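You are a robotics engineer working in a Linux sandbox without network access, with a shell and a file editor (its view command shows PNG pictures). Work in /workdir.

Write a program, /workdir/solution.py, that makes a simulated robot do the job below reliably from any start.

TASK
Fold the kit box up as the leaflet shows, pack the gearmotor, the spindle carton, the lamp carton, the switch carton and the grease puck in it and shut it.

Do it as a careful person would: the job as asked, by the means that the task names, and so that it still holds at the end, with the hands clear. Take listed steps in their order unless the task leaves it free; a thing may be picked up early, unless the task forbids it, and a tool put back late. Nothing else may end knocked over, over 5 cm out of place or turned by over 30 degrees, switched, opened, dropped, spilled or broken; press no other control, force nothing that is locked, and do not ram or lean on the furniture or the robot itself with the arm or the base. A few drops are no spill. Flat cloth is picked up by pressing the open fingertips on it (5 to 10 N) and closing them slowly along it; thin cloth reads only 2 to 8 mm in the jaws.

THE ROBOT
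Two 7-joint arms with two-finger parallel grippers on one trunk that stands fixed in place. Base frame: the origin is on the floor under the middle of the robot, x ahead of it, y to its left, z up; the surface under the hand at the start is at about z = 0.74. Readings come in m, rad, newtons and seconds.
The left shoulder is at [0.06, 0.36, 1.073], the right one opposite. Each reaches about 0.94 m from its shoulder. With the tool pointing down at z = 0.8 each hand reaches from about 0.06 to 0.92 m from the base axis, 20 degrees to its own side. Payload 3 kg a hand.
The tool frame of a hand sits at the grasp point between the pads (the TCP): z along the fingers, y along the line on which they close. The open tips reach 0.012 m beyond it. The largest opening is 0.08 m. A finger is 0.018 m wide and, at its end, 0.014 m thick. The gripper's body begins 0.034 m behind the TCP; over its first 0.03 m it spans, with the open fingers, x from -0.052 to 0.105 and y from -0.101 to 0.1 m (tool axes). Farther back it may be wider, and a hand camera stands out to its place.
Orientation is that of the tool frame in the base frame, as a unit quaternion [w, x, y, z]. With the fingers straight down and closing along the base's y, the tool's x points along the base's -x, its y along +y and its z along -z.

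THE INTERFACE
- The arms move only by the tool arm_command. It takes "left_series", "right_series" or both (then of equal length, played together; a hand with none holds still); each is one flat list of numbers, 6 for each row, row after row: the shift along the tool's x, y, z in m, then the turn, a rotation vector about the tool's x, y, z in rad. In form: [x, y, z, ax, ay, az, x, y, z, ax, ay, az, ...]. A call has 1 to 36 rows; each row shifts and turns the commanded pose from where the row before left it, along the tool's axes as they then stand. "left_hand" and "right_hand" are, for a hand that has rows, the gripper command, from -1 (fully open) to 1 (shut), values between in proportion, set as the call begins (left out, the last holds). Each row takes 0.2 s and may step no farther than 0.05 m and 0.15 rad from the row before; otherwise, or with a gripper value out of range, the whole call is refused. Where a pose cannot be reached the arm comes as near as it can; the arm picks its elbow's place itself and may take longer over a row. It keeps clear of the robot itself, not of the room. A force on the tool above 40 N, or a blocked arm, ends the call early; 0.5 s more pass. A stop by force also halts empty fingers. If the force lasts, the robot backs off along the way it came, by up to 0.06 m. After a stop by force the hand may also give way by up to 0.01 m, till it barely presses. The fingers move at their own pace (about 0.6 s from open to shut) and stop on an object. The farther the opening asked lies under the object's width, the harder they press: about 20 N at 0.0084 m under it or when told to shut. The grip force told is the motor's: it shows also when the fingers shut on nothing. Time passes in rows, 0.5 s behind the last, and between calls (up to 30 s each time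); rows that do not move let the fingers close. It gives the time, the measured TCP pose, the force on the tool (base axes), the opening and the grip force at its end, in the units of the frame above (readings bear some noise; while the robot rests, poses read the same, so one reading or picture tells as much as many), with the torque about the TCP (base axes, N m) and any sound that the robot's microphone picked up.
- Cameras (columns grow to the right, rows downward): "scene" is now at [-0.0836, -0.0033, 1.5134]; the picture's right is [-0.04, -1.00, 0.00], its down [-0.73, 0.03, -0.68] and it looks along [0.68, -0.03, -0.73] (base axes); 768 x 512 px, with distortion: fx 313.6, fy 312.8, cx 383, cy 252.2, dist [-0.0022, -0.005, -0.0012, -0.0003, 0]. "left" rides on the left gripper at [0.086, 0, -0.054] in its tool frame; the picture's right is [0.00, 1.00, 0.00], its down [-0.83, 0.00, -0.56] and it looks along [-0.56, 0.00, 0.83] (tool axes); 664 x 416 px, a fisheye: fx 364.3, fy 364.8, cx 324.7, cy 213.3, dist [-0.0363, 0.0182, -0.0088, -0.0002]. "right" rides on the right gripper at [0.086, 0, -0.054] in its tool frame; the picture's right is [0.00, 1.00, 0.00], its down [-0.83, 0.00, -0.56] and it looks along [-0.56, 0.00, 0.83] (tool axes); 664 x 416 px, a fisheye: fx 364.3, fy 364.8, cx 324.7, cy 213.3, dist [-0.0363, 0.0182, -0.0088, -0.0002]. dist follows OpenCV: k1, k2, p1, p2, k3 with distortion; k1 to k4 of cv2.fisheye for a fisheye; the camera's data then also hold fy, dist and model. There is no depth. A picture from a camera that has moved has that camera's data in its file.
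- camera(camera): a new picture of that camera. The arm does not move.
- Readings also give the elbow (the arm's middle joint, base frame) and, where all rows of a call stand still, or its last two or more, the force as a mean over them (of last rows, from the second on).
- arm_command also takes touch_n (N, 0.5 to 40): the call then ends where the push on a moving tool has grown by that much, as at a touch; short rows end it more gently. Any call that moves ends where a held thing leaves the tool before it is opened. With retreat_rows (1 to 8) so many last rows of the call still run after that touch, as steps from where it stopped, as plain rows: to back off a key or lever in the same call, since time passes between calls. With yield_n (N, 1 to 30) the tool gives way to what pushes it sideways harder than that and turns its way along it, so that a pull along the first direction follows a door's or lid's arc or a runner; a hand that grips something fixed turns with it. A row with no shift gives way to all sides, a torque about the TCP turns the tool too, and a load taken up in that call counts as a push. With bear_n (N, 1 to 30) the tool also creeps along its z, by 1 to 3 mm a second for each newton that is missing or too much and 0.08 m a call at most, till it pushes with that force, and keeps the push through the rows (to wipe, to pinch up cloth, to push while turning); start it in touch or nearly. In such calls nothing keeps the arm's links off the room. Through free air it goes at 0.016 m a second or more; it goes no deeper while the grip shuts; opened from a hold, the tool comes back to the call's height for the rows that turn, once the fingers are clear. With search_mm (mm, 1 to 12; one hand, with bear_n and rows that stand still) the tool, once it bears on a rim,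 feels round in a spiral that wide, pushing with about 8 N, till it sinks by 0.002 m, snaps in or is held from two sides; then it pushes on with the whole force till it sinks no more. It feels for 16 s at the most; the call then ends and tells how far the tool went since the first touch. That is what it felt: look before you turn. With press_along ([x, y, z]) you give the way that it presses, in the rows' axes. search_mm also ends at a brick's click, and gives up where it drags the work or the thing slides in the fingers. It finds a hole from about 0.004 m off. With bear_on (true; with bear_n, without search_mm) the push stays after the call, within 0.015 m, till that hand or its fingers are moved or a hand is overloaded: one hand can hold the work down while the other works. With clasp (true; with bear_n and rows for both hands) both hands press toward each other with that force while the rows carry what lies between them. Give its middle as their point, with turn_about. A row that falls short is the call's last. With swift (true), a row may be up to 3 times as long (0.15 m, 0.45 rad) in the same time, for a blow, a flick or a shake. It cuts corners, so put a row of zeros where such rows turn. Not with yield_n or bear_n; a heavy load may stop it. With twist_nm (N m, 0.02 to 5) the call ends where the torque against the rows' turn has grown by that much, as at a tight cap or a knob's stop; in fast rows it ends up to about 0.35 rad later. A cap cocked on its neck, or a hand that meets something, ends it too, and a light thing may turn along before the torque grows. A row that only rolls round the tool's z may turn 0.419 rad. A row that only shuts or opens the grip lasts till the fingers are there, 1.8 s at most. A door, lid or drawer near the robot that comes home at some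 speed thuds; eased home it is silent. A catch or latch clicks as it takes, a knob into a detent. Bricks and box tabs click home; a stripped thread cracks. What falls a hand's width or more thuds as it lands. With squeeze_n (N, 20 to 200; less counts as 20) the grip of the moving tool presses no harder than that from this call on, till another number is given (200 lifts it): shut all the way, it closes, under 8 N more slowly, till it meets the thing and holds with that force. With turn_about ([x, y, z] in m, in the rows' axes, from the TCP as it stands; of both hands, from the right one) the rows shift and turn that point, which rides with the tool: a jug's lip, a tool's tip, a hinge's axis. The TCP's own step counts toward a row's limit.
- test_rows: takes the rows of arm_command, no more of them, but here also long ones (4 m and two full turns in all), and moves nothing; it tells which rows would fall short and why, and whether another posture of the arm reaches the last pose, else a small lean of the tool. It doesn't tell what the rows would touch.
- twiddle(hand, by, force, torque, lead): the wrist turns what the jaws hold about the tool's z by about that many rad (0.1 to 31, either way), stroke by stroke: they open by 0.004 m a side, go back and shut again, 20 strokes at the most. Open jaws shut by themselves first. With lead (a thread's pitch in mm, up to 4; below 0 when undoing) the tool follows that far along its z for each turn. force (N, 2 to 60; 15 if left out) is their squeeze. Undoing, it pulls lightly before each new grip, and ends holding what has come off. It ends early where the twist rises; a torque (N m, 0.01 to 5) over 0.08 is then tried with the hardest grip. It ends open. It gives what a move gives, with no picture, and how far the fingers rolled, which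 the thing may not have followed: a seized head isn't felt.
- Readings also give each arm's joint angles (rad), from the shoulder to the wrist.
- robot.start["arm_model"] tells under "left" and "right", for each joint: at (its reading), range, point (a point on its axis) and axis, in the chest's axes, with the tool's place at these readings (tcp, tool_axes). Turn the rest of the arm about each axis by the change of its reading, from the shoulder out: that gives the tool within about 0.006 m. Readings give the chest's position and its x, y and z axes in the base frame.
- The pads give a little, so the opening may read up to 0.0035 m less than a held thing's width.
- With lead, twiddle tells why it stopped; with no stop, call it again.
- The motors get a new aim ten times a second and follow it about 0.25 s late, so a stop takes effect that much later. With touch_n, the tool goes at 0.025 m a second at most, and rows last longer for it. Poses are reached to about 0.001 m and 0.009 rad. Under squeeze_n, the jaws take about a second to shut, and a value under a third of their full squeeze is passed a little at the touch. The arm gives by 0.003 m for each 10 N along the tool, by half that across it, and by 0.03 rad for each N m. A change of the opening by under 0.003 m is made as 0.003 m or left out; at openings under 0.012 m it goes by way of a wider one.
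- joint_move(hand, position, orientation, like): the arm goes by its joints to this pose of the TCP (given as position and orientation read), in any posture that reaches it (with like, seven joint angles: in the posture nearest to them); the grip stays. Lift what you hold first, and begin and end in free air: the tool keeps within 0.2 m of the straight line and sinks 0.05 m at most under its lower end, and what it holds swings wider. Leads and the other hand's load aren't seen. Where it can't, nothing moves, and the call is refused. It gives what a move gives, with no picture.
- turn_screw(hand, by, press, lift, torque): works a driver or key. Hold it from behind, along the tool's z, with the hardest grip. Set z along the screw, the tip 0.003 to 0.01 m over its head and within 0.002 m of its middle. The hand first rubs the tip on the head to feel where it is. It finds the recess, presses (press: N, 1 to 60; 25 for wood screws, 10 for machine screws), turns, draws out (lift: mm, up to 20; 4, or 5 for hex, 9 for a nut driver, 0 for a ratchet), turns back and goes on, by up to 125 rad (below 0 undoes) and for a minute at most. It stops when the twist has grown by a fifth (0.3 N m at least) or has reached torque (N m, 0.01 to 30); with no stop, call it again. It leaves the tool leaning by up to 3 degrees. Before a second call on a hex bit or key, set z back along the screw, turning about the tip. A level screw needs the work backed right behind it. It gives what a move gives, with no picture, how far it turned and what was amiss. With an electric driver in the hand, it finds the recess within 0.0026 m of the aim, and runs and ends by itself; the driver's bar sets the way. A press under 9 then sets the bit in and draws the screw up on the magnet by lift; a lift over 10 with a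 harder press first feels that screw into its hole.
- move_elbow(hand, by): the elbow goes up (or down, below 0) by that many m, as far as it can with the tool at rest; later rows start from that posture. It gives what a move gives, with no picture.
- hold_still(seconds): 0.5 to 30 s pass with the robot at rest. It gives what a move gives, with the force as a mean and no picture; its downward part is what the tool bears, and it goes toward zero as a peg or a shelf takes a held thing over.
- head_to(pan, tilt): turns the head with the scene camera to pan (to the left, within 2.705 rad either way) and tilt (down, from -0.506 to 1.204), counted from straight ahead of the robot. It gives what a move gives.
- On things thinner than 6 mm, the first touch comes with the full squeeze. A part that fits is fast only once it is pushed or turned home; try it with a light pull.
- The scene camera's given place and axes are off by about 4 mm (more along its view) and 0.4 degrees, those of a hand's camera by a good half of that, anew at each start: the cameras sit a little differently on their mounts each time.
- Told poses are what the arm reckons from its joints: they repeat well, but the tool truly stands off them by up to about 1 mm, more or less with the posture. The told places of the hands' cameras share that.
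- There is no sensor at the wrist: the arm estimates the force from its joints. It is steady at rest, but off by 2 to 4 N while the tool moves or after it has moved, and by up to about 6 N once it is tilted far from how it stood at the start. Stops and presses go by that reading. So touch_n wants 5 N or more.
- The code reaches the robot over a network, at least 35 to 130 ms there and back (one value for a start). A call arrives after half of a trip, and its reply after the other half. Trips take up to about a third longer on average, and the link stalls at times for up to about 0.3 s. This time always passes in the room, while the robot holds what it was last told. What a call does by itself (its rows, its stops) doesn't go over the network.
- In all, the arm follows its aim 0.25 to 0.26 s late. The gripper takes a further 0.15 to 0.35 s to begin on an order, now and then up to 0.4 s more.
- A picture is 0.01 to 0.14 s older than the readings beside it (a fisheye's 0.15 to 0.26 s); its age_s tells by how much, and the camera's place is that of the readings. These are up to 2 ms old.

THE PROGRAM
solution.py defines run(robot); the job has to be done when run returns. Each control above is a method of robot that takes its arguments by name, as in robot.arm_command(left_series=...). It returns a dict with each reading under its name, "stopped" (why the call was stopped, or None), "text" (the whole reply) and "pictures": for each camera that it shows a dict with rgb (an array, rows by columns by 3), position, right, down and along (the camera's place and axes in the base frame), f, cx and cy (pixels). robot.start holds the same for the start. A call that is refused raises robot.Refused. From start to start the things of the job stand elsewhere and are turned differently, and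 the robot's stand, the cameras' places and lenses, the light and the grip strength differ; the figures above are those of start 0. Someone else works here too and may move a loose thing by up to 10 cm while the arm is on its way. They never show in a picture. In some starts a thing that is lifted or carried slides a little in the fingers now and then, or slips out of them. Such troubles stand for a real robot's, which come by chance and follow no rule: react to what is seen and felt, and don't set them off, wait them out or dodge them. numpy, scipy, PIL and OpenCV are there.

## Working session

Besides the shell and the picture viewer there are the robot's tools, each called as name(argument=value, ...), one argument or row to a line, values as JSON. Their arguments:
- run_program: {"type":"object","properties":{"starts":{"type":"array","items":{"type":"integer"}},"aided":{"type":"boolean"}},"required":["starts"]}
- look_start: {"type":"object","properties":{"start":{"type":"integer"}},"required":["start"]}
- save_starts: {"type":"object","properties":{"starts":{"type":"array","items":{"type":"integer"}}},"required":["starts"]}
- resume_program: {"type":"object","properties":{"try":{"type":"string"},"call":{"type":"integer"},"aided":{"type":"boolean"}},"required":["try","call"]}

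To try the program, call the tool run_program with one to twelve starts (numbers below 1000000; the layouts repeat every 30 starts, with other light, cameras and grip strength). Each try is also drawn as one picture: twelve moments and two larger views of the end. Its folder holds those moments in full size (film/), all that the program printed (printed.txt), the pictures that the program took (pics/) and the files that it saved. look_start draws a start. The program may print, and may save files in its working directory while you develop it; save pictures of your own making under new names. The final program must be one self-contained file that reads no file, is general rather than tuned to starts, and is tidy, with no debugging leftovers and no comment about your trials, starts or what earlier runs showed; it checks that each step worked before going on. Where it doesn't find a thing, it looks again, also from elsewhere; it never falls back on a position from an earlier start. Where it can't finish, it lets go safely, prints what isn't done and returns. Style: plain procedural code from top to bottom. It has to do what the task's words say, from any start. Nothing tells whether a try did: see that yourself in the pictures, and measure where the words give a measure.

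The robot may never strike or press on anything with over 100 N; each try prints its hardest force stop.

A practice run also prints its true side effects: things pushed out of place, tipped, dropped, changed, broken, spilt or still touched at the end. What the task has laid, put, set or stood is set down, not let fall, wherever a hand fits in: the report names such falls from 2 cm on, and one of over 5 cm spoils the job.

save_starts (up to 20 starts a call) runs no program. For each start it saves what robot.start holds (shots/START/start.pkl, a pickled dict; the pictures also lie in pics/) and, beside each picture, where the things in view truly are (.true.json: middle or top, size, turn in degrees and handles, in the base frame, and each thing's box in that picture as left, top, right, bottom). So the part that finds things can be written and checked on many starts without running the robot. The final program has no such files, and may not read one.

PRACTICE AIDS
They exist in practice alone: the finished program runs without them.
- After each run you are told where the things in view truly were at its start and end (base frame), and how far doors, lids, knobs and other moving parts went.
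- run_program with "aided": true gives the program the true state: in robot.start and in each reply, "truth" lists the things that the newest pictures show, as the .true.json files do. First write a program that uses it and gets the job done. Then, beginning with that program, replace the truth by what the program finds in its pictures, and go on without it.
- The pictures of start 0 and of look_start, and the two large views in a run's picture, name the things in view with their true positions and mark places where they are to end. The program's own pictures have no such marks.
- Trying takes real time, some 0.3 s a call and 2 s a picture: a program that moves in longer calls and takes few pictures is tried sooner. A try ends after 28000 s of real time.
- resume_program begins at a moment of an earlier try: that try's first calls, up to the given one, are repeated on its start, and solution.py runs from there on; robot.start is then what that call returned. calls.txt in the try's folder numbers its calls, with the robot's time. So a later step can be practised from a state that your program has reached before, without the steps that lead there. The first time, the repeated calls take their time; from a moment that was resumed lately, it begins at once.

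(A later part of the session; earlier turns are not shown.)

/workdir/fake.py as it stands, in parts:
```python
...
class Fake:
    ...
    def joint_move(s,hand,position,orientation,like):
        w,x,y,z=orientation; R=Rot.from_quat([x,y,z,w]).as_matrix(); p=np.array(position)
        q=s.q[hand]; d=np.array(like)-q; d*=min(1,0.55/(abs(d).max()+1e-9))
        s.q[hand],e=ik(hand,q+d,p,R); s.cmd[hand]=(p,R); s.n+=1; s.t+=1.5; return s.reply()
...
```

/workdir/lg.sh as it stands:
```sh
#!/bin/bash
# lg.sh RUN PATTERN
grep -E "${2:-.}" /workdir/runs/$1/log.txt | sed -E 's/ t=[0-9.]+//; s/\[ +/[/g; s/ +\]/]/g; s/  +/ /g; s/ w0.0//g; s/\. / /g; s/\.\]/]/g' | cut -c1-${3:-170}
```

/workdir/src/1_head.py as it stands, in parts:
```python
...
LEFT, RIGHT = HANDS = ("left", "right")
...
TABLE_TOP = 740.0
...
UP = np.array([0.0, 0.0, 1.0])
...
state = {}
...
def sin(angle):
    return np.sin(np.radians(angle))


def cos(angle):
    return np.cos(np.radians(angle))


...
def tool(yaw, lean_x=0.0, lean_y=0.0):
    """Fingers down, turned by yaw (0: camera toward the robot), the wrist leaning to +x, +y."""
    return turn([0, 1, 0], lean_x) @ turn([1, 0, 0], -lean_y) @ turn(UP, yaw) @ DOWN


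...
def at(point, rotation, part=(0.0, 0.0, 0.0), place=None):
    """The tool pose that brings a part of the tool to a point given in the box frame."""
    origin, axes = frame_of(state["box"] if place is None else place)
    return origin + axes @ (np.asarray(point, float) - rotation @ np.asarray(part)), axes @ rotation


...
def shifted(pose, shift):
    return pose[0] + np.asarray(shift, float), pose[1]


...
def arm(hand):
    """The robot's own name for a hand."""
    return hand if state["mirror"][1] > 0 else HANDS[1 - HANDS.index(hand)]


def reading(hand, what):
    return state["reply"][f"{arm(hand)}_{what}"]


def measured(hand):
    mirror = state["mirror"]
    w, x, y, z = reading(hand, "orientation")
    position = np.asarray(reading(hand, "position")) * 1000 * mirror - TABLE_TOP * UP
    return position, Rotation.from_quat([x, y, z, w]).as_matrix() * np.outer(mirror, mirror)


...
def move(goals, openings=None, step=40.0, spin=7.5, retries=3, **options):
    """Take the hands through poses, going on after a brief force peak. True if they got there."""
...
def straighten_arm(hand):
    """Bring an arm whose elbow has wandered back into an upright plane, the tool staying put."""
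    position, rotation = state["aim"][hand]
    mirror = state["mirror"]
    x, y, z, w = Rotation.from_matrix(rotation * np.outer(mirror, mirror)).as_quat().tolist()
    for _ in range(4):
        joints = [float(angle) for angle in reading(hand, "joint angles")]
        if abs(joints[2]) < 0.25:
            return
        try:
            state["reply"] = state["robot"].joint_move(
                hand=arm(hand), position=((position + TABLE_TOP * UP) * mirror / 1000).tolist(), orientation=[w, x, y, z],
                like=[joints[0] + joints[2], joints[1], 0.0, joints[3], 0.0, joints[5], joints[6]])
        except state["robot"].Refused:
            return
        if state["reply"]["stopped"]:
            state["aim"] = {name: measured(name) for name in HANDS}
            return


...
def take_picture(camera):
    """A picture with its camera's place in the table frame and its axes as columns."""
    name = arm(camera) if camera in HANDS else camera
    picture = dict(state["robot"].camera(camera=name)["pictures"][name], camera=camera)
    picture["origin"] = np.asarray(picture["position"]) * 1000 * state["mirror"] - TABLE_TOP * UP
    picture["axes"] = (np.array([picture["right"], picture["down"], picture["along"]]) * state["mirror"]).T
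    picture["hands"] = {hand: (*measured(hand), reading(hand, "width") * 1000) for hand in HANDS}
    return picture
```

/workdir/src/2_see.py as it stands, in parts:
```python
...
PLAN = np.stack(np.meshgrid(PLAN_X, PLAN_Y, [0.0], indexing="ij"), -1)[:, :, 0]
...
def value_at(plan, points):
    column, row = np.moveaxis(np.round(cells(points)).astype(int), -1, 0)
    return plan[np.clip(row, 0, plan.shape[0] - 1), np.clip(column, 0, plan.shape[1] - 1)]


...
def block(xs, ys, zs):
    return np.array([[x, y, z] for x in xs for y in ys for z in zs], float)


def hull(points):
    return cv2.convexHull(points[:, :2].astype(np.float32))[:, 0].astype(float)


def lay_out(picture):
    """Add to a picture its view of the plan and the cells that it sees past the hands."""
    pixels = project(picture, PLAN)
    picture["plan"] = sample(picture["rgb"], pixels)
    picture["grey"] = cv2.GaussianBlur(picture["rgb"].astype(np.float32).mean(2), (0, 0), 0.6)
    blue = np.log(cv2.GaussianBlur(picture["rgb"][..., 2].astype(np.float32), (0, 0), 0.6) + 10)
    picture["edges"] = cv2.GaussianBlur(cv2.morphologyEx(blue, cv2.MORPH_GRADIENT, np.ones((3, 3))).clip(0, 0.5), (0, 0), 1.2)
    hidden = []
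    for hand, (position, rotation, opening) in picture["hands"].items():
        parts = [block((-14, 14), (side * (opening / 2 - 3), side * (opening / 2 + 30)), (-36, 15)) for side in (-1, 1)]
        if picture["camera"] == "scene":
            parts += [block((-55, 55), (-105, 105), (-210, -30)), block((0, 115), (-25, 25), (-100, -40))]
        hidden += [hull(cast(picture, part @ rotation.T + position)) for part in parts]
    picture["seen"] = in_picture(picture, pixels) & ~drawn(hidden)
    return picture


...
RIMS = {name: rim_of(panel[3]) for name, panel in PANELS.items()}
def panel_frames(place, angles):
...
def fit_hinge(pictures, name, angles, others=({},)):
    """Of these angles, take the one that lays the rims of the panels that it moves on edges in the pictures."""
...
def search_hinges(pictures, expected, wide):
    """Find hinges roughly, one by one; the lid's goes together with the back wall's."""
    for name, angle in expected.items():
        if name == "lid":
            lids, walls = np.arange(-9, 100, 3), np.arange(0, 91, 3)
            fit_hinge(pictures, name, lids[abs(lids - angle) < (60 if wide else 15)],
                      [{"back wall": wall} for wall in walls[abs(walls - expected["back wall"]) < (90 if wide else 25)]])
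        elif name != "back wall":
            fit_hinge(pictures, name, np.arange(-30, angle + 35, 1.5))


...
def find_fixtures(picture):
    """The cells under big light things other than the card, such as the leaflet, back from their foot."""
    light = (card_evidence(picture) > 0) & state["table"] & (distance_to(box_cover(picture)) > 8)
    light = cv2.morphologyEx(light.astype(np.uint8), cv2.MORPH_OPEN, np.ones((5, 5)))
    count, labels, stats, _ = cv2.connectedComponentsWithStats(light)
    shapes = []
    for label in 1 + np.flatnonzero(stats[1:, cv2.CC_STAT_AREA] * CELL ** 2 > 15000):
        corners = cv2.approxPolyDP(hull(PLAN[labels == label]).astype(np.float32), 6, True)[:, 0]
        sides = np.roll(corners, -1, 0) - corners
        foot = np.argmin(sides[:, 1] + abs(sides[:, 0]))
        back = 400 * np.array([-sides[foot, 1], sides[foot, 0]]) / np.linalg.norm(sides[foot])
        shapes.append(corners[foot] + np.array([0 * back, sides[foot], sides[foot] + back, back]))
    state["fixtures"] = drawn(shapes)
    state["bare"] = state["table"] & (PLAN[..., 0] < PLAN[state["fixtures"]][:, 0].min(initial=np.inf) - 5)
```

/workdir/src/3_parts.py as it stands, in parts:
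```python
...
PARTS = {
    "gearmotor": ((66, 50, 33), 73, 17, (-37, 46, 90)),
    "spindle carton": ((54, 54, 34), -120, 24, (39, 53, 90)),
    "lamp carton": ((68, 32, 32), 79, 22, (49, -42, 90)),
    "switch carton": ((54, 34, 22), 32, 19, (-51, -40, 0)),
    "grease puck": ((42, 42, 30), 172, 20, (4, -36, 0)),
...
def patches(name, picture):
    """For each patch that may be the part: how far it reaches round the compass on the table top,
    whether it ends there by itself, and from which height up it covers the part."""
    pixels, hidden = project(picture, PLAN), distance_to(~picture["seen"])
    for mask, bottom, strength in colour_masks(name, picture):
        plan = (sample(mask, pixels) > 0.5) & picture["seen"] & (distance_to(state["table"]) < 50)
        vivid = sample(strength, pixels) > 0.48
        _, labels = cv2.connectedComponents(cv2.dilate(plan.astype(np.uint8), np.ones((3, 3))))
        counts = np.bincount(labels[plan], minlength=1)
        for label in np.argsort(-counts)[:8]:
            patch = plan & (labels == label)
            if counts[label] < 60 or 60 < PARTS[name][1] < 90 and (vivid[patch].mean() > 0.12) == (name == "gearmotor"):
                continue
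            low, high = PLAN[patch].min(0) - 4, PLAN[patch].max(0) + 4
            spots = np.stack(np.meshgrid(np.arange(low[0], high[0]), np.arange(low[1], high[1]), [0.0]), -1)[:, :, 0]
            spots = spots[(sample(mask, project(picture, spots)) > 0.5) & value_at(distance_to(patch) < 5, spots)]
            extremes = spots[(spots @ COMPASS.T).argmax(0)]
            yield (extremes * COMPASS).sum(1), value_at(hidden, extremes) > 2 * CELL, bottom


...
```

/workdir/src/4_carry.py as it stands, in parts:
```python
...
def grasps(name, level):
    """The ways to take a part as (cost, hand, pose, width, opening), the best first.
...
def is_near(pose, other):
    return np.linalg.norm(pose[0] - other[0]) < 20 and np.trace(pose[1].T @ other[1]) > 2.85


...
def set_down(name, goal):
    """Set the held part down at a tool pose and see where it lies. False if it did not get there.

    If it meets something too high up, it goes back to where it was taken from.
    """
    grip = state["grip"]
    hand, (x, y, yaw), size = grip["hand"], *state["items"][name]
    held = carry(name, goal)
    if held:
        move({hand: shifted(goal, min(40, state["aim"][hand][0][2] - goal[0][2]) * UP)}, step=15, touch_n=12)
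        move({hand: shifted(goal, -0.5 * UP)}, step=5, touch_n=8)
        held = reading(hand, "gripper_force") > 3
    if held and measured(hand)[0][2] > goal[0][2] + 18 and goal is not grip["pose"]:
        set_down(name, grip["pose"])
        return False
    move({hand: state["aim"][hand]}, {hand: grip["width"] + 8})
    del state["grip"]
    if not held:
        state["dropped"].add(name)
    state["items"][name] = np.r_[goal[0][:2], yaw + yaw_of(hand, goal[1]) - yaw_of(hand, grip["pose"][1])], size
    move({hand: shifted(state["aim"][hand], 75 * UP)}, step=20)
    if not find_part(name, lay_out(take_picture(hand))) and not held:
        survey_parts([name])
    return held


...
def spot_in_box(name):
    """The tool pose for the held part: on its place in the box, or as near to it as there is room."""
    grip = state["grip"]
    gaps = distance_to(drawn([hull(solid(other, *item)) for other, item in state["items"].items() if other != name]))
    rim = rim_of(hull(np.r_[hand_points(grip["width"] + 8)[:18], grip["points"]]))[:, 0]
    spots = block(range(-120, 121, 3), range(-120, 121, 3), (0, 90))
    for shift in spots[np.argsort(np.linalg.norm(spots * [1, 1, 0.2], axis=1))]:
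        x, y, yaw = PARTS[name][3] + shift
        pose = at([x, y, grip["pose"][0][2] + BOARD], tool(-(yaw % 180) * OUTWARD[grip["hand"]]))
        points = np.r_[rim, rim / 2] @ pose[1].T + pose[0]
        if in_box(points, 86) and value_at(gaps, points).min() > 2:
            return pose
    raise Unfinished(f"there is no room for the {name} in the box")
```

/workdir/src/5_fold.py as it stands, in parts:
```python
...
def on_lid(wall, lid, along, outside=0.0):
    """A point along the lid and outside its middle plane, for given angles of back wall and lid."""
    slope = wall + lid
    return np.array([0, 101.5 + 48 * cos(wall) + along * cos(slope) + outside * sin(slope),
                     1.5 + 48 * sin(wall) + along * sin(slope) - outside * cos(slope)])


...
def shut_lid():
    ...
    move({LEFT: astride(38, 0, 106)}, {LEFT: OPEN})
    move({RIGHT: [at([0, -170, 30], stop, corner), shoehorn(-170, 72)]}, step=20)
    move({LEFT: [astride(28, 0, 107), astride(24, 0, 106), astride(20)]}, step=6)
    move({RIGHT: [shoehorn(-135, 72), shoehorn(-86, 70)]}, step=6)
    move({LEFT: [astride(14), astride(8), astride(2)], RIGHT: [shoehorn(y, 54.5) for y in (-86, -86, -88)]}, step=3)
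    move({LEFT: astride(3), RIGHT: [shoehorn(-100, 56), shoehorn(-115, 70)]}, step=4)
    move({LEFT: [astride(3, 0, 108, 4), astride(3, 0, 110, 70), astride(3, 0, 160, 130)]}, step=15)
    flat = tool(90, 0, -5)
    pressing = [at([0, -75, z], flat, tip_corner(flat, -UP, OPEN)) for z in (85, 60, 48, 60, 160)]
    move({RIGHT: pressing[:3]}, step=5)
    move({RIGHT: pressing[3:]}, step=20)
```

```bash
cd /workdir && for r in $(ls -d runs/06[1-9]_* runs/07*_* | sed 's/runs\///'); do n=$(grep -c 'BOX.*bw=\(8[0-9]\|9[0-9]\)/.*lid=' runs/$r/log.txt); s=$(grep 'shut_lid' runs/$r/log.txt | grep -c STOP); f=$(grep 'shut_lid' runs/$r/log.txt | sed -n '9p' | grep -o 'F\[[^]]*\]' | head -1 | tr -s ' '); echo -n "$r:$n/$s $f; "; done; echo; grep -l 'left the tool' runs/0[67]*/log.txt | wc -l; grep -h 'left the tool' runs/06[1-9]*/log.txt runs/07*/log.txt | cut -c1-110
```

```text
061_start14:1/0 F[-3 3 12]; 061_start3:1/0 F[-2 6 11]; 061_start4:1/0 F[-1 4 7]; 061_start5:1/0 F[0 4 6]; 062_start10:1/0 F[0 4 6]; 062_start18:1/0 F[-2 4 5]; 062_start2:1/0 F[-1 2 8]; 062_start25:1/0 F[-1 2 6]; 062_start26:1/0 F[-1 4 6]; 062_start6:1/0 ; 063_start6:1/0 F[1 1 6]; 063_start60:0/0 ; 063_start67:1/0 F[-2 1 4]; 063_start68:0/0 ; 063_start69:0/0 ; 063_start71:1/0 F[2 2 4]; 064_start69:0/0 ; 065_start60:0/0 ; 066_start71:0/0 ; 067_start69:0/0 ; 068_start68:1/0 F[-2 2 10]; 068_start72:1/0 F[-1 2 4]; 068_start73:1/0 F[3 2 8]; 068_start75:1/0 F[ 0 -1 7]; 068_start77:0/0 ; 068_start79:1/0 F[-4 5 5]; 068_start80:1/0 F[-2 5 5]; 068_start81:1/0 F[0 4 9]; 069_start73:0/0 ; 070_start61:1/0 F[-2 3 7]; 070_start76:1/0 F[-2 2 7]; 070_start77:1/0 F[1 3 7]; 070_start82:1/0 F[0 4 8]; 070_start83:1/0 F[-1 3 6]; 070_start84:0/0 ; 070_start87:1/0 F[2 3 7]; 070_start88:1/0 F[1 1 1]; 070_start89:0/0 ; 071_start102:0/0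 ; 071_start103:0/0 ; 071_start111:1/0 F[-4 4 6]; 071_start118:1/0 F[-1 3 4]; 071_start84:1/0 F[-3 4 6]; 071_start89:1/0 F[-2 3 9]; 071_start90:1/0 F[0 4 8]; 071_start99:1/0 F[2 7 8]; 072_start102:/0 ; 073_start103:1/0 F[1 2 8]; 074_start84:0/0 ; 075_start84:1/0 F[0 4 4]; 076_start121:1/0 F[-1 3 7]; 076_start125:1/0 F[-1 3 6]; 076_start126:1/0 F[0 2 6]; 076_start132:1/0 F[0 2 8]; 076_start133:2/4 F[-3 3 12]; 076_start136:1/0 F[-1 1 6]; 076_start138:1/0 F[-3 1 8]; 076_start140:1/0 F[ 1 3 11]; 
14
[147] roll_front_wall:1197  t=309 r:[ -0.4 -92.8  24.6] F[-1  0  0] w25.0 g3 STOP stopped in row 1 (right hand
[177] roll_front_wall:1197  t=341 r:[ -0.4 -92.4  23.6] F[ 0  1 -2] w25.8 g3 STOP stopped in row 1 (left hand)
[158] roll_front_wall:1189  t=327 r:[ -0.9 -94.2  21.5] F[-1  0 -1] w26.6 STOP stopped in row 1 (right hand): 
[45] carry:784  t=68 l:[ 27.2 515.6  32.5] F[ 0 -2 -2] w44.0 STOP stopped in row 5 (left hand): the held thing
[276] carry:784  t=575 r:[38.9 54.6 99.4] F[2 0 0] w50.4 STOP stopped in row 23 (right hand): the held thing l
[201] roll_front_wall:1189  t=422 l:[ -6.7 164.5  16. ] F[-1  0  4] w80.0 r:[  0.6 -92.2  23. ] F[-1 -2  1] w2
[385] carry:784  t=794 l:[167.6 325.8 130. ] F[-2  0  0] w34.7 STOP stopped in row 9 (left hand): the held thi
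[41] carry:784  t=64 l:[-233.7  422.3   33.7] F[-1 -1  0] w41.2 STOP stopped in row 4 (left hand): the held th
[335] carry:796  t=678 l:[185.3 276.1 126.3] F[-1  0  0] w36.5 STOP stopped in row 11 (left hand): the held th
[307] carry:796  t=624 l:[130.1 533.9  34.6] F[-1  1  1] w42.8 STOP stopped in row 9 (left hand): the held thi
[341] carry:796  t=681 r:[ 37.3 -93.9 100.4] F[ 1 -1  0] w50.3 STOP stopped in row 15 (right hand): the held t
[357] carry:796  t=703 r:[38.5 53.7 53.8] F[0 0 0] w50.7 STOP stopped in row 12 (right hand): the held thing l
[28] carry:819  t=38 r:[-157.7 -380.2   35.2] F[-1  3 -1] w28.8 STOP stopped in row 7 (right hand): the held t
[252] carry:819  t=548 l:[  1.3 568.2  32.7] F[-2 -1  1] w43.8 STOP stopped in row 27 (left hand): the held th
[279] carry:819  t=583 r:[40.6 39.2 55.7] F[-1 -2  0] w50.8 STOP stopped in row 18 (right hand): the held thin
[276] carry:819  t=598 l:[271.9 248.5  32.9] F[1 0 1] w44.1 STOP stopped in row 12 (left hand): the held thing
[137] roll_front_wall:1221  t=298 r:[ -0.1 -91.8  25.2] F[1 0 0] w25.3 g4 STOP stopped in row 1 (right hand): grep: runs/072_start102/log.txt: No such file or directory
grep: runs/072_start102/log.txt: No such file or directory
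grep: runs/072_start102/log.txt: No such file or directory
```

```bash
cd /workdir && python3 - <<'EOF'
import re
def sub(f,a,b):
    s=open(f).read(); assert s.count(a)==1,(f,a,s.count(a)); open(f,'w').write(s.replace(a,b))
sub('src/3_parts.py','22, (49, -42, 90)','22, (49, -36, 90)')
sub('src/4_carry.py','''    """The tool pose for the held part: on its place in the box, or as near to it as there is room."""
    grip = state["grip"]
''','''    """The tool pose for the held part: on its place in the box, or as near to it as there is room.

    If it can, the part keeps back from the front wall, where the flap comes down.
    """
    grip, (length, width, _) = state["grip"], state["items"][name][1]
''')
sub('src/4_carry.py','''    for shift in spots[np.argsort(np.linalg.norm(spots * [1, 1, 0.2], axis=1))]:
        x, y, yaw = PARTS[name][3] + shift
''','''    for front, shift in product((-75, -86), spots[np.argsort(np.linalg.norm(spots * [1, 1, 0.2], axis=1))]):
        x, y, yaw = PARTS[name][3] + shift
        if y - (length if yaw % 180 else width) / 2 < front:
            continue
''')
sub('src/5_fold.py','''    move({RIGHT: pressing[:3]}, step=5)
    move({RIGHT: pressing[3:]}, step=20)
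''','''    move({RIGHT: pressing[0]}, step=8)
    move({RIGHT: pressing[1]}, step=5, touch_n=24)
    move({RIGHT: [shifted(state["aim"][RIGHT], 12 * UP), pressing[2]]}, step=20)
''')
sub('src/5_fold.py','for z in (85, 60, 48, 60, 160)]','for z in (85, 48, 160)]')
EOF
awk 'length>120 {print FILENAME":"FNR": "length}' src/[0-9]_*.py | wc -l; awk 'length>120 {print FILENAME":"FNR": "$0}' src/[0-9]_*.py
```

```text
21
src/1_head.py:146:     return np.linalg.norm(reading(hand, "ft_force")) < 5 and np.linalg.norm(measured(hand)[0] - state["aim"][hand][0]) > limit
src/1_head.py:222:                 hand=arm(hand), position=((position + TABLE_TOP * UP) * mirror / 1000).tolist(), orientation=[w, x, y, z],
src/2_see.py:81:     picture["edges"] = cv2.GaussianBlur(cv2.morphologyEx(blue, cv2.MORPH_GRADIENT, np.ones((3, 3))).clip(0, 0.5), (0, 0), 1.2)
src/2_see.py:104:     state["table"] = (PLAN[..., 0] > near) & (PLAN[..., 0] < near + 600) & (PLAN[..., 1] > ends[0]) & (PLAN[..., 1] < ends[1])
src/2_see.py:188:     return np.concatenate([RIMS[name] @ axes.T + origin for name, (origin, axes) in panel_frames(place, angles).items()])
src/2_see.py:220:     free = np.all([value_at(picture["seen"] & ~covered.astype(bool), spots[:, 0] + d * sideways) for d in (5, 10)], axis=0)
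src/2_see.py:250:                    np.ravel([np.array([2.2, 2.2, 2.2, 0.22, 0.22, 0.22]) * (2 if c == "scene" else 1) for c in cameras])]
src/2_see.py:308:                       [{"back wall": wall} for wall in walls[abs(walls - expected["back wall"]) < (90 if wide else 25)]])
src/3_parts.py:91:                 fit = least_squares(outline_misses, [*middle[:2], yaw], args=(size, name, picture, reach, whole, bottom),
src/3_parts.py:105:     return any(abs(outline_misses(place, size, name, picture, *patch))[near].mean() < 4.5 for patch in patches(name, picture))
src/4_carry.py:20:         points = np.concatenate([rim + (rim.mean(0) - rim) * share for share in np.arange(0, 1, 0.07)]) @ axes.T + origin
src/4_carry.py:146:                 and headroom(shifted(start, far * way), hand_points(0)[18:], level) > 0 for far in (0, 25, 50, 75, 100)):
src/4_carry.py:175:         _, hand, pose, _, opening = min(options, key=lambda grasp: grasp[0] + 60 * sum(is_near(grasp[2], f) for f in failed))
src/4_carry.py:182:         options = [grasp for grasp in grasps(name, level) if grasp[1] == hand and grasp[4] <= opening + 1 and is_near(grasp[2], pose)]
src/4_carry.py:247:         shapes.append(hull(np.r_[block((-160, 160), (150, 200), [0]), block((-125, 125), [-205], [0])] @ axes.T + origin))
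src/5_fold.py:128:     poses = [at([side * x, -70, z], rotation, corner) for x, z in ((122, 38), (96, 38), (104, 38), (112, 38), (115, 70))]
src/5_fold.py:266:         return at(on_lid(slope - lid, lid, 193) + (27 + off) * np.array([0, cos(flap), sin(flap)]), tool(0, 0, 90 - flap))
src/5_fold.py:295:     over = [under_lid(a, np.interp(a, [100, 135], [65, 56]), np.interp(a, [100, 135], [66, 34])) for a in range(105, 136, 5)]
src/6_run.py:32:     far = np.array([[x, y, 0] for x, ys in ((194, (-120, -80)), (181, (-50, 10)), (165, (50, 100, 160)), (140, (200, 250)),
src/6_run.py:78:     points = {LEFT: [side * (120.5 + 16 * off), 166 + 7 * off, 0.6], RIGHT: [-side * (93 + 9 * off), -171.7 - 9 * off, 0.6]}
src/6_run.py:187:     """Put the parts in one by one, looking over the box after each; one that lies awkwardly is first set down nearer."""
```

```bash
cd /workdir && python3 - <<'EOF'
def sub(f,a,b):
    f='src/'+f; s=open(f).read(); assert s.count(a)==1,(f,a,s.count(a)); open(f,'w').write(s.replace(a,b))
sub('1_head.py','''    return np.linalg.norm(reading(hand, "ft_force")) < 5 and np.linalg.norm(measured(hand)[0] - state["aim"][hand][0]) > limit
''','''    offset = measured(hand)[0] - state["aim"][hand][0]
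    return np.linalg.norm(reading(hand, "ft_force")) < 5 and np.linalg.norm(offset) > limit
''')
sub('1_head.py','''hand=arm(hand), position=((position + TABLE_TOP * UP) * mirror / 1000).tolist(), orientation=[w, x, y, z],
                like=[''','''hand=arm(hand), position=((position + TABLE_TOP * UP) * mirror / 1000).tolist(),
                orientation=[w, x, y, z], like=[''')
sub('2_see.py','''    picture["edges"] = cv2.GaussianBlur(cv2.morphologyEx(blue, cv2.MORPH_GRADIENT, np.ones((3, 3))).clip(0, 0.5), (0, 0), 1.2)
''','''    edges = cv2.morphologyEx(blue, cv2.MORPH_GRADIENT, np.ones((3, 3))).clip(0, 0.5)
    picture["edges"] = cv2.GaussianBlur(edges, (0, 0), 1.2)
''')
sub('2_see.py','''    state["table"] = (PLAN[..., 0] > near) & (PLAN[..., 0] < near + 600) & (PLAN[..., 1] > ends[0]) & (PLAN[..., 1] < ends[1])
''','''    state["table"] = ((PLAN[..., :2] > [near, ends[0]]) & (PLAN[..., :2] < [near + 600, ends[1]])).all(-1)
''')
sub('2_see.py','''    return np.concatenate([RIMS[name] @ axes.T + origin for name, (origin, axes) in panel_frames(place, angles).items()])
''','''    return np.concatenate([RIMS[name] @ axes.T + origin
                           for name, (origin, axes) in panel_frames(place, angles).items()])
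''')
sub('2_see.py','''    free = np.all([value_at(picture["seen"] & ~covered.astype(bool), spots[:, 0] + d * sideways) for d in (5, 10)], axis=0)
''','''    free = np.all([value_at(picture["seen"] & (covered == 0), spots[:, 0] + d * sideways) for d in (5, 10)], axis=0)
''')
sub('2_see.py','''np.ravel([np.array([2.2, 2.2, 2.2, 0.22, 0.22, 0.22]) * (2 if c == "scene" else 1) for c in cameras])]''',
'''np.ravel([np.repeat([2.2, 0.22], 3) * (2 if camera == "scene" else 1) for camera in cameras])]''')
sub('2_see.py','''            fit_hinge(pictures, name, lids[abs(lids - angle) < (60 if wide else 15)],
                      [{"back wall": wall} for wall in walls[abs(walls - expected["back wall"]) < (90 if wide else 25)]])
''','''            lids = lids[abs(lids - angle) < (60 if wide else 15)]
            walls = walls[abs(walls - expected["back wall"]) < (90 if wide else 25)]
            fit_hinge(pictures, name, lids, [{"back wall": wall} for wall in walls])
''')
sub('3_parts.py','''fit = least_squares(outline_misses, [*middle[:2], yaw], args=(size, name, picture, reach, whole, bottom),
                                    loss="soft_l1", f_scale=2.0, max_nfev=15)''','''fit = least_squares(outline_misses, [*middle[:2], yaw], loss="soft_l1", f_scale=2.0, max_nfev=15,
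                                    args=(size, name, picture, reach, whole, bottom))''')
sub('3_parts.py','''[near].mean() < 4.5 for patch in patches(name, picture))''','''[near].mean() < 4.5
               for patch in patches(name, picture))''')
sub('3_parts.py','''    """For each patch that may be the part: how far it reaches round the compass on the table top,
    whether it ends there by itself, and from which height up it covers the part."""
''','''    """The patches of a picture that may be the part.

    For each: how far it reaches round the compass on the table top, whether it ends there by
    itself, and from which height up it covers the part.
    """
''')
sub('4_carry.py','''        points = np.concatenate([rim + (rim.mean(0) - rim) * share for share in np.arange(0, 1, 0.07)]) @ axes.T + origin
''','''        face = np.concatenate([rim + (rim.mean(0) - rim) * share for share in np.arange(0, 1, 0.07)])
        points = face @ axes.T + origin
''')
sub('4_carry.py','''level) > 0 for far in (0, 25, 50, 75, 100)):''','''level) > 0 for far in range(0, 101, 25)):''')
sub('4_carry.py','''        _, hand, pose, _, opening = min(options, key=lambda grasp: grasp[0] + 60 * sum(is_near(grasp[2], f) for f in failed))
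''','''        _, hand, pose, _, opening = min(
            options, key=lambda grasp: grasp[0] + 60 * sum(is_near(grasp[2], other) for other in failed))
''')
sub('4_carry.py','''grasps(name, level) if grasp[1] == hand and''','''grasps(name, level)
                   if grasp[1] == hand and''')
sub('4_carry.py','''        shapes.append(hull(np.r_[block((-160, 160), (150, 200), [0]), block((-125, 125), [-205], [0])] @ axes.T + origin))
''','''        fingers = np.r_[block((-160, 160), (150, 200), [0]), block((-125, 125), [-205], [0])]
        shapes.append(hull(fingers @ axes.T + origin))
''')
sub('5_fold.py','''rotation, corner) for x, z in ((122, 38),''','''rotation, corner)
             for x, z in ((122, 38),''')
sub('5_fold.py','''        return at(on_lid(slope - lid, lid, 193) + (27 + off) * np.array([0, cos(flap), sin(flap)]), tool(0, 0, 90 - flap))
''','''        point = on_lid(slope - lid, lid, 193) + (27 + off) * np.array([0, cos(flap), sin(flap)])
        return at(point, tool(0, 0, 90 - flap))
''')
sub('5_fold.py','''[66, 34])) for a in range(105, 136, 5)]''','''[66, 34]))
            for a in range(105, 136, 5)]''')
sub('6_run.py','''    far = np.array([[x, y, 0] for x, ys in ((194, (-120, -80)), (181, (-50, 10)), (165, (50, 100, 160)), (140, (200, 250)),
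                                            (183, (300, 370))) for y in ys])
''','''    hand_room = {194: (-120, -80), 181: (-50, 10), 165: (50, 100, 160), 140: (200, 250), 183: (300, 370)}
    far = np.array([[x, y, 0] for x, ys in hand_room.items() for y in ys])
''')
sub('6_run.py','''166 + 7 * off, 0.6], RIGHT:''','''166 + 7 * off, 0.6],
              RIGHT:''')
sub('6_run.py','''    """Put the parts in one by one, looking over the box after each; one that lies awkwardly is first set down nearer."""
''','''    """Put the parts in one by one, looking over the box after each; one that lies awkwardly is first brought nearer."""
''')
import glob
for f in sorted(glob.glob('src/[0-9]_*.py')):
    s=open(f).read().strip('\n')+'\n'
    if '6_run' not in f: s+='\n\n'
    open(f,'w').write(s)
EOF
awk 'length>120 {print FILENAME":"FNR": "$0}' src/[0-9]_*.py; head -c 0 /dev/null; sed -i '1s/^/\n\n/' src/dev.py 2>/dev/null; cat > final.sh <<'EOF'
#!/bin/sh
cat src/[0-9]_*.py > solution.py
EOF
chmod +x final.sh; ./final.sh; python3 - <<'EOF'
import ast,re,collections
s=open('/workdir/solution.py').read(); t=ast.parse(s)
loads=collections.Counter(n.id for n in ast.walk(t) if isinstance(n,ast.Name) and isinstance(n.ctx,ast.Load))
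for n in t.body:
    names=[n.name] if isinstance(n,(ast.FunctionDef,ast.ClassDef)) else [x.id for tg in n.targets for x in ast.walk(tg) if isinstance(x,ast.Name)] if isinstance(n,ast.Assign) else [(a.asname or a.name) for a in n.names] if isinstance(n,(ast.Import,ast.ImportFrom)) else []
    for k in names:
        if not loads[k]: print('unused top',k)
for f in ast.walk(t):
    if isinstance(f,ast.FunctionDef):
        st={n.id for n in ast.walk(f) if isinstance(n,ast.Name) and isinstance(n.ctx,ast.Store)}|{a.arg for a in f.args.args}
        ld={n.id for n in ast.walk(f) if isinstance(n,ast.Name) and isinstance(n.ctx,ast.Load)}
        u=st-ld-{'_'}
        if u: print('unused in',f.name,u)
print(collections.Counter(re.findall(r'state\["(\w+)"\]',s)))
print(len(s.split('\n')), re.findall(r'\n{4,}',s), [m for m in re.findall(r'[^\n]\n\n?(?:def |class |# ---)',s)][:20])
EOF
grep -n -i -E 'start [0-9]|run [0-9]|trial|debug|truth|todo|print' solution.py
```

```text
src/1_head.py:224:                 orientation=[w, x, y, z], like=[joints[0] + joints[2], joints[1], 0.0, joints[3], 0.0, joints[5], joints[6]])
unused top run
unused in lay_out {'hand'}
unused in find_fixtures {'count'}
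unused in set_down {'x', 'y'}
Counter({'box': 27, 'aim': 26, 'angles': 25, 'items': 19, 'mirror': 10, 'table': 9, 'grip': 9, 'fixtures': 7, 'reply': 6, 'robot': 6, 'station': 5, 'heard': 4, 'mounts': 4, 'edge': 4, 'bare': 2, 'dropped': 2})
1595 [] ['y\n\ndef ', 's\n\ndef ', 's\n\ndef ', 'g\n\ndef ', 'b\n\ndef ']
1590:        print("The box is folded, packed and shut.")
1592:        print(f"Stopped: {reason}. Not done: {', '.join(name for name, _ in steps)}.")
```

```bash
cd /workdir && python3 - <<'EOF'
def sub(f,a,b):
    f='src/'+f; s=open(f).read(); assert s.count(a)==1,(f,a,s.count(a)); open(f,'w').write(s.replace(a,b))
sub('1_head.py','''        try:
            state["reply"] = state["robot"].joint_move(
                hand=arm(hand), position=((position + TABLE_TOP * UP) * mirror / 1000).tolist(),
                orientation=[w, x, y, z], like=[joints[0] + joints[2], joints[1], 0.0, joints[3], 0.0, joints[5], joints[6]])
''','''        upright = [joints[0] + joints[2], joints[1], 0.0, joints[3], 0.0, joints[5], joints[6]]
        try:
            state["reply"] = state["robot"].joint_move(
                hand=arm(hand), position=((position + TABLE_TOP * UP) * mirror / 1000).tolist(),
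                orientation=[w, x, y, z], like=upright)
''')
sub('2_see.py','for hand, (position, rotation, opening) in picture["hands"].items():','for position, rotation, opening in picture["hands"]:')
sub('1_head.py','''picture["hands"] = {hand: (*measured(hand), reading(hand, "width") * 1000) for hand in HANDS}''','''picture["hands"] = [(*measured(hand), reading(hand, "width") * 1000) for hand in HANDS]''')
sub('2_see.py','count, labels, stats, _ = cv2','_, labels, stats, _ = cv2')
sub('4_carry.py','''hand, (x, y, yaw), size = grip["hand"], *state["items"][name]''','''hand, (_, _, yaw), size = grip["hand"], *state["items"][name]''')
EOF
./final.sh; python3 -c "import ast;ast.parse(open('solution.py').read())"; awk 'length>120' solution.py; ./mk.sh x2.py; time python3 d5.py 4,1,17 0 2>&1 | tail -8 | cut -c1-200; cat d5.py | head -40
```

```text
The box is folded, packed and shut.
4 x0 381 st 566,-110 gap 120 aa24 ha45 hh11 tab13 lim19  n 410 t 716 greL>85^36:0/10 lamR>43^38:0/8 spiR>61^40:0/9 geaL>59^33:0/9 geaL^92:8/52 spiR^100:5/35 lamR^98:5/30 swiR>23^35:0/8 swiR^95:6/30 gr
The box is folded, packed and shut.
1 x0 327 st 552,-98 gap 47 aa25 ha45 hh10 tab13 lim16  n 390 t 690 swiL>103^35:0/11 greR>73^36:0/10 geaR>25^33:0/8 geaR^93:4/26 spiL^99:4/45 lamL^97:6/71 swiL^94:9/60 greR^96:5/26
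The box is folded, packed and shut.
17 x0 474 st 584,-110 gap 87 aa24 ha45 hh11 tab13 lim25  n 412 t 733 greL>298^82:7/20 lamR>85^38:0/10 spiR>353^85:10/28 geaL>145^33:0/13 swiR>39^41:0/9 geaL^92:5/70 spiR^100:12/34 lamR^98:5/26 swiR^95
TOT [113 107 833] 28
"""whole job on the dry robot: python3 d5.py STARTS VERBOSE"""
import sys; from fake import *
import cv2; from PIL import Image
m=load(os.environ.get('SOL','/workdir/solution.py')); L=pickle.load(open('/tmp/lay.pkl','rb')); st=m.state
REST={'far side':84,'near side':84,'far back ear':89,'near back ear':89,'far front ear':89,'near front ear':89,'front wall':90,'wall top':90,'inner wall':90,'far wing':98,'near wing':98,'flap':63,'back wall':27,'lid':2}
HID={'gearmotor':0}
def job(s,v):
    R=Fake(s,v); R.tag=lambda:m.D['tag']; d=L[s]; T=d['T']; mir=1 if m.cos(T['kit box']['yaw'])>0 else -1; W={}; ev=[]
    for n in m.PARTS:
        t=T[n]; W[n]=np.array([t['centre'][0]*1e3,t['centre'][1]*1e3*mir,t['yaw']*mir])
    W0=dict(W); rep=R.reply
    def reply(text=''):
        r=rep(text+(' click click' if 'lock' in m.D['tag'] else ''))
        for h in H: r[h+'_gripper_force']=10
        if 'name' in m.D and R.w[m.arm(m.D['hand'])]<m.D['w']: r[m.arm(m.D['hand'])+'_width']=(m.D['w']-1.5)/1000
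        return r
    R.reply=reply
    def find_box():
        m.rest_at({h:m.parked(h) for h in H},300)
        st['mirror']=np.array([1.,mir,1]); st['aim']={h:m.measured(h) for h in H}
        fl=(lambda a:a) if mir>0 else (lambda a:a[:,::-1])
        b=T['kit box']; st.update(edge=d['edge'],table=fl(d['table']),fixtures=fl(d['fix']).copy(),box=np.array([b['centre'][0]*1e3,b['centre'][1]*1e3*mir,b['yaw'] if mir>0 else m.wrap(180-b['yaw'])])); m.D['b0']=st['box']; m.survey_parts(m.PARTS)
    def find_part(n,p): st['items'][n]=W[n],m.PARTS[n][0]; return st['angles'].get('lid',0)<50
    def measure_box(p,e):
        for h in e: st['angles']=m.bent(h,e[h])
        return 1
    m.is_in_place=lambda *a:True
    def grasps(n,level):
        g=G(n,level)
        if g: m.D.update(name=n,hand=g[0][1],w=g[0][3])
        return g
    def set_down(n,goal):
        g=st['grip']; Rr=goal[1]@g['pose'][1].T; old=W[n]; W[n]=np.r_[goal[0][:2],old[2]+np.degrees(np.arctan2(Rr[1,0],Rr[0,0]))]
        lean=np.degrees(np.arccos(min(1,-goal[1][2,2])))
        ev.append(f"{n[:3]}{g['hand'][0].upper()}{'' if lean<1 else '/%.0f'%lean}"+('' if abs(goal[0][2]-g['pose'][0][2])>1 else '>%.0f'%np.linalg.norm(W[n][:2]-old[:2]))); 
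        if abs(goal[0][2]-g['pose'][0][2])<1: m.D.setdefault('moves',[]).append((n,old,W[n]))
        k=len(R.Q); r=SD(n,goal); P=np.array([fk(m.arm(g['hand']),q[H.index(m.arm(g['hand']))])[0]*1e3*st['mirror']-[0,0,740] for q in R.Q[k:-5]]); o=np.array([not m.in_box([p*[1,1,0]],92) for p in P]); ev[-1]+='^%.0f:%d/%d'%(P[:,2].max(),(o&(P[:,2]>68)).sum(),len(P)); TOT.append(((o&(P[:,2]>68)).sum(),(~o&(P[:,2]>68)).sum(),len(P))); return r
    def pull(n):
        k=len(R.Q); SP=m.survey_parts; m.survey_parts=lambda a:0; mv=m.move
        def move(g,*a,**o):
real	0m24.667s
user	0m23.944s
sys	0m0.225s
```

```bash
cd /workdir && rm -rf src_bak11 && cp -r src src_bak11; tail -3 solution.py
```

```text
    take_picture(cam); log('   box', true_box(), {short(a): round(v) for a, v in true_angles().items() if abs(v) > 3})
def run(robot):
    watch(); real_run(Proxy(robot))
```

run_program(
  starts=[163,169],
  aided=true,
)

```text
start 163: the program ran to its end; ended at 783 s after 369 calls; force stops 4, the hardest at 42 N; side effects: none; picture: runs/077_start163/film.png
truly, at the start (base frame, m): kit box middle [0.666, -0.117, 0.741], turned 24.0 degrees; gearmotor middle [0.585, 0.347, 0.756], turned 139.0 degrees; kit box inside top [0.665, -0.115, 0.743], turned 24.0 degrees; spindle carton middle [0.653, -0.45, 0.757], turned 177.0 degrees; lamp carton middle [0.703, -0.516, 0.756], turned 179.0 degrees; switch carton middle [0.542, -0.384, 0.751], turned 110.0 degrees; grease puck middle [0.73, 0.21, 0.755], turned -46.0 degrees; kit box left lid wing middle [0.463, 0.066, 0.741], turned to 0.0 degrees (shut 90.0, open 0.0); kit box lid middle [0.565, 0.108, 0.741], turned to 0.0 degrees (shut 90.0, open 0.0); kit box left back ear middle [0.505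, -0.052, 0.741], turned to 0.0 degrees (shut 90.0, open 0.0); kit box lid flap middle [0.518, 0.214, 0.741], turned to 0.0 degrees (shut 90.0, open 0.0); kit box back wall middle [0.614, -0.002, 0.741], turned to -0.0 degrees (shut 90.0, open 0.0); kit box right lid wing middle [0.665, 0.156, 0.741], turned to 0.0 degrees (shut 90.0, open 0.0); kit box right back ear middle [0.725, 0.047, 0.741], turned to 0.0 degrees (shut 90.0, open 0.0); kit box left side middle [0.555, -0.166, 0.741], turned to 0.0 degrees (shut 90.0, open 0.0); kit box right side middle [0.776, -0.068, 0.741], turned to 0.0 degrees (shut 90.0, open 0.0)
truly, at the end (base frame, m): kit box wall top middle [0.597, -0.211, 0.79], turned to 90.0 degrees (shut 90.0, open 0.0); kit box front wall middle [0.597, -0.214, 0.766], turned to 89.4 degrees (shut 90.0, open 0.0); kit box inner wall middle [0.597, -0.207, 0.766], turned to 89.2 degrees (shut 90.0, open 0.0); kit box lid flap middle [0.597, -0.203, 0.768], turned to 86.5 degrees (shut 90.0, open 0.0); kit box left side middle [0.5, -0.113, 0.766], turned to 89.7 degrees (shut 90.0, open 0.0)
truly, parts that move: kit box left lid wing turns from 90 (shut) to 0 (open) degrees: 0 at the start, 0 to 169.1 on the way, 94.7 at the end; kit box lid turns from 90 (shut) to 0 (open) degrees: 0 at the start, -1.2 to 93.2 on the way, 93.2 at the end; kit box left back ear turns from 90 (shut) to 0 (open) degrees: 0 at the start, -27.9 to 172 on the way, 89.4 at the end; kit box lid flap turns from 90 (shut) to 0 (open) degrees: 0 at the start, 0 to 123.1 on the way, 86.5 at the end; kit box back wall turns from 90 (shut) to 0 (open) degrees: -0 at the start, -0.4 to 90.5 on the way, 87.5 at the end; kit box right lid wing turns from 90 (shut) to 0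 (open) degrees: 0 at the start, 0 to 172 on the way, 97 at the end; kit box right back ear turns from 90 (shut) to 0 (open) degrees: 0 at the start, -31.1 to 166.9 on the way, 89.4 at the end; kit box left side turns from 90 (shut) to 0 (open) degrees: 0 at the start, 0 to 146.4 on the way, 89.7 at the end
The box is folded, packed and shut.

start 169: the program ran to its end; ended at 820 s after 402 calls; force stops 3, the hardest at 41 N; side effects: none; picture: runs/077_start169/film.png
truly, at the start (base frame, m): kit box middle [0.557, -0.003, 0.741], turned -24.0 degrees; gearmotor middle [0.457, 0.377, 0.756], turned -105.0 degrees; kit box inside top [0.558, -0.001, 0.743], turned -24.0 degrees; spindle carton middle [0.45, -0.373, 0.757], turned -55.0 degrees; lamp carton middle [0.627, -0.324, 0.756], turned 37.0 degrees; switch carton middle [0.453, -0.256, 0.751], turned -155.0 degrees; grease puck middle [0.739, 0.405, 0.755], turned 137.0 degrees; kit box left lid wing middle [0.556, 0.27, 0.741], turned to 0.0 degrees (shut 90.0, open 0.0); kit box lid middle [0.656, 0.223, 0.741], turned to 0.0 degrees (shut 90.0, open 0.0); kit box lid flap middle [0.702, 0.329, 0.741], turned to 0.0 degrees (shut 90.0, open 0.0); kit box inner wall middle [0.485, -0.168, 0.741], turned to 0.0 degrees (shut 90.0, open 0.0); kit box left back ear middle [0.497, 0.16, 0.741], turned to 0.0 degrees (shut 90.0, open 0.0); kit box back wall middle [0.608, 0.112, 0.741], turned to -0.0 degrees (shut 90.0, open 0.0); kit box right lid wing middle [0.759, 0.182, 0.741], turned to 0.0 degrees (shut 90.0, open 0.0); kit box wall top middle [0.496, -0.143, 0.741], turned to 0.0 degrees (shut 90.0, open 0.0); kit box right front ear middle [0.617, -0.168, 0.741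], turned to -0.0 degrees (shut 90.0, open 0.0)
truly, at the end (base frame, m): kit box middle [0.563, -0.147, 0.741], turned 0.0 degrees; kit box wall top middle [0.562, -0.245, 0.79], turned to 90.0 degrees (shut 90.0, open 0.0); kit box front wall middle [0.562, -0.248, 0.766], turned to 89.4 degrees (shut 90.0, open 0.0); kit box inner wall middle [0.562, -0.241, 0.766], turned to 89.2 degrees (shut 90.0, open 0.0); kit box lid flap middle [0.563, -0.237, 0.767], turned to 86.4 degrees (shut 90.0, open 0.0); kit box left side middle [0.467, -0.146, 0.766], turned to 89.6 degrees (shut 90.0, open 0.0); kit box left lid wing middle [0.473, -0.142, 0.769], turned to 95.3 degrees (shut 90.0, open 0.0); kit box lid middle [0.563, -0.14, 0.788], turned to 93.3 degrees (shut 90.0, open 0.0)
truly, parts that move: kit box left lid wing turns from 90 (shut) to 0 (open) degrees: 0 at the start, 0 to 170 on the way, 95.3 at the end; kit box lid turns from 90 (shut) to 0 (open) degrees: 0 at the start, -1.2 to 93.3 on the way, 93.3 at the end; kit box lid flap turns from 90 (shut) to 0 (open) degrees: 0 at the start, 0 to 120.7 on the way, 86.4 at the end; kit box inner wall turns from 90 (shut) to 0 (open) degrees: 0 at the start, 0 to 109.6 on the way, 89.2 at the end; kit box left back ear turns from 90 (shut) to 0 (open) degrees: 0 at the start, -24.4 to 171.9 on the way, 89.4 at the end; kit box back wall turns from 90 (shut) to 0 (open) degrees: -0 at the start, -0.1 to 90.5 on the way, 87.5 at the end; kit box right lid wing turns from 90 (shut) to 0 (open) degrees: 0 at the start, 0 to 172 on the way, 96.8 at the end; kit box wall top turns from 90 (shut) to 0 (open) degrees: 0 at the start, -0.1 to 97.6 on the way, 90 at the end
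The box is folded, packed and shut.
```

```bash
cd /workdir && for r in 077_start163 077_start169; do ./lg.sh $r 'shut_lid' 140 | tail -7; ./lg.sh $r 'STOP.*limit|STOP.*left the' 150; done; ./final.sh; md5sum solution.py; tail -22 solution.py
```

```text
[353] shut_lid:1345 r:[-0.1 -95.8 80.9] F[3 -2 -3] w79.6 
[354] shut_lid:1346 l:[1.7 76.8 45.7] F[0 3 6] w80.0 r:[0.5 -98.5 66.2] F[2 -4 0] w79.6 
[355] shut_lid:1347 l:[0.8 76 44.4] F[0 0 3] w80.0 r:[-0.2 -125.1 81.5] F[1 1 -1] w79.6 
[356] shut_lid:1348 l:[0.9 131.5 171.2] F[0 0 0] w79.6 
[357] shut_lid:1351 r:[-0.1 -66.5 98.5] F[2 -1 -2] w79.6 
[358] shut_lid:1352 r:[-0.3 -65.9 62] F[1 0 1] w79.6 
[359] shut_lid:1353 r:[-1 -66.5 173.7] F[3 1 -1] w79.6 
[116] sweep_ear:1162 l:[-65 115.2 40.4] F[0 1 -1] STOP stopped in row 17 (right hand): the force on the tool passed its limit at 40 N (the readings ar
[133] sweep_ear:1162 r:[-63.8 -107.9 39.4] F[3 0 0] STOP stopped in row 19 (left hand): the force on the tool passed its limit at 40 N (the readings a
[166] lock_front_wall:1266 l:[-5.3 165.4 16] F[-1 0 1] w80.0 r:[0.6 -96.9 26.9] F[3 0 1] w9.0 g42 STOP stopped in row 1 (left hand): the force on the 
[173] lock_front_wall:1277 r:[1.7 -95.5 16.7] F[2 2 4] w30.0 STOP stopped in row 5 (right hand): the force on the tool passed its limit at 42 N (the r
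[387] shut_lid:1345 r:[-1 -96 80.4] F[0 -3 -3] w79.8 
[388] shut_lid:1346 l:[0.3 76.7 47.1] F[1 4 9] w80.1 r:[-0 -99.2 65.1] F[1 -4 -3] w79.8 
[389] shut_lid:1347 l:[-0.2 75.7 45.1] F[1 2 3] w79.8 r:[-0.5 -125.9 80.3] F[0 1 0] w79.8 
[390] shut_lid:1348 l:[-0.7 132 171.7] F[0 2 0] w79.8 
[391] shut_lid:1351 r:[-0.3 -67 97.8] F[2 1 0] w79.8 
[392] shut_lid:1352 r:[-0.4 -67.1 61.3] F[1 1 -2] w79.8 
[393] shut_lid:1353 r:[0 -67.6 172.3] F[2 1 -2] w79.8 
[175] roll_front_wall:1242 r:[1.5 -97.2 56.3] F[2 0 3] w44.1 STOP stopped in row 10 (right hand): the force on the tool passed its limit at 41 N (the 
[185] lock_front_wall:1277 r:[2.3 -97 16.3] F[0 1 4] w30.1 STOP stopped in row 5 (right hand): the force on the tool passed its limit at 41 N (the rea
[271] raise_back_wall:1318 l:[0.8 113.9 109.3] F[1 3 0] STOP stopped in row 1 (right hand): the force on the tool passed its limit at 40 N (the readin
7e00beb7f9cd5ad50fb0475f6bd899a0  solution.py

def withdraw():
    """Put back a part that is still held, open the hands and raise them clear."""
    if "grip" in state:
        set_down(state["grip"]["name"], state["grip"]["pose"])
    move(dict(state["aim"]), {hand: min(OPEN, reading(hand, "width") * 1000 + 20) for hand in HANDS})
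    rest_at({hand: parked(hand) for hand in HANDS}, 300)


def run(robot):
    begin(robot)
    steps = [("finding the box and the parts", find_things), ("folding the box", fold_box),
             ("packing the parts", pack_box), ("shutting the box", shut_box)]
    try:
        while steps:
            steps[0][1]()
            steps.pop(0)
        print("The box is folded, packed and shut.")
    except (Unfinished, robot.Refused) as reason:
        print(f"Stopped: {reason}. Not done: {', '.join(name for name, _ in steps)}.")
    finally:
        withdraw()
```

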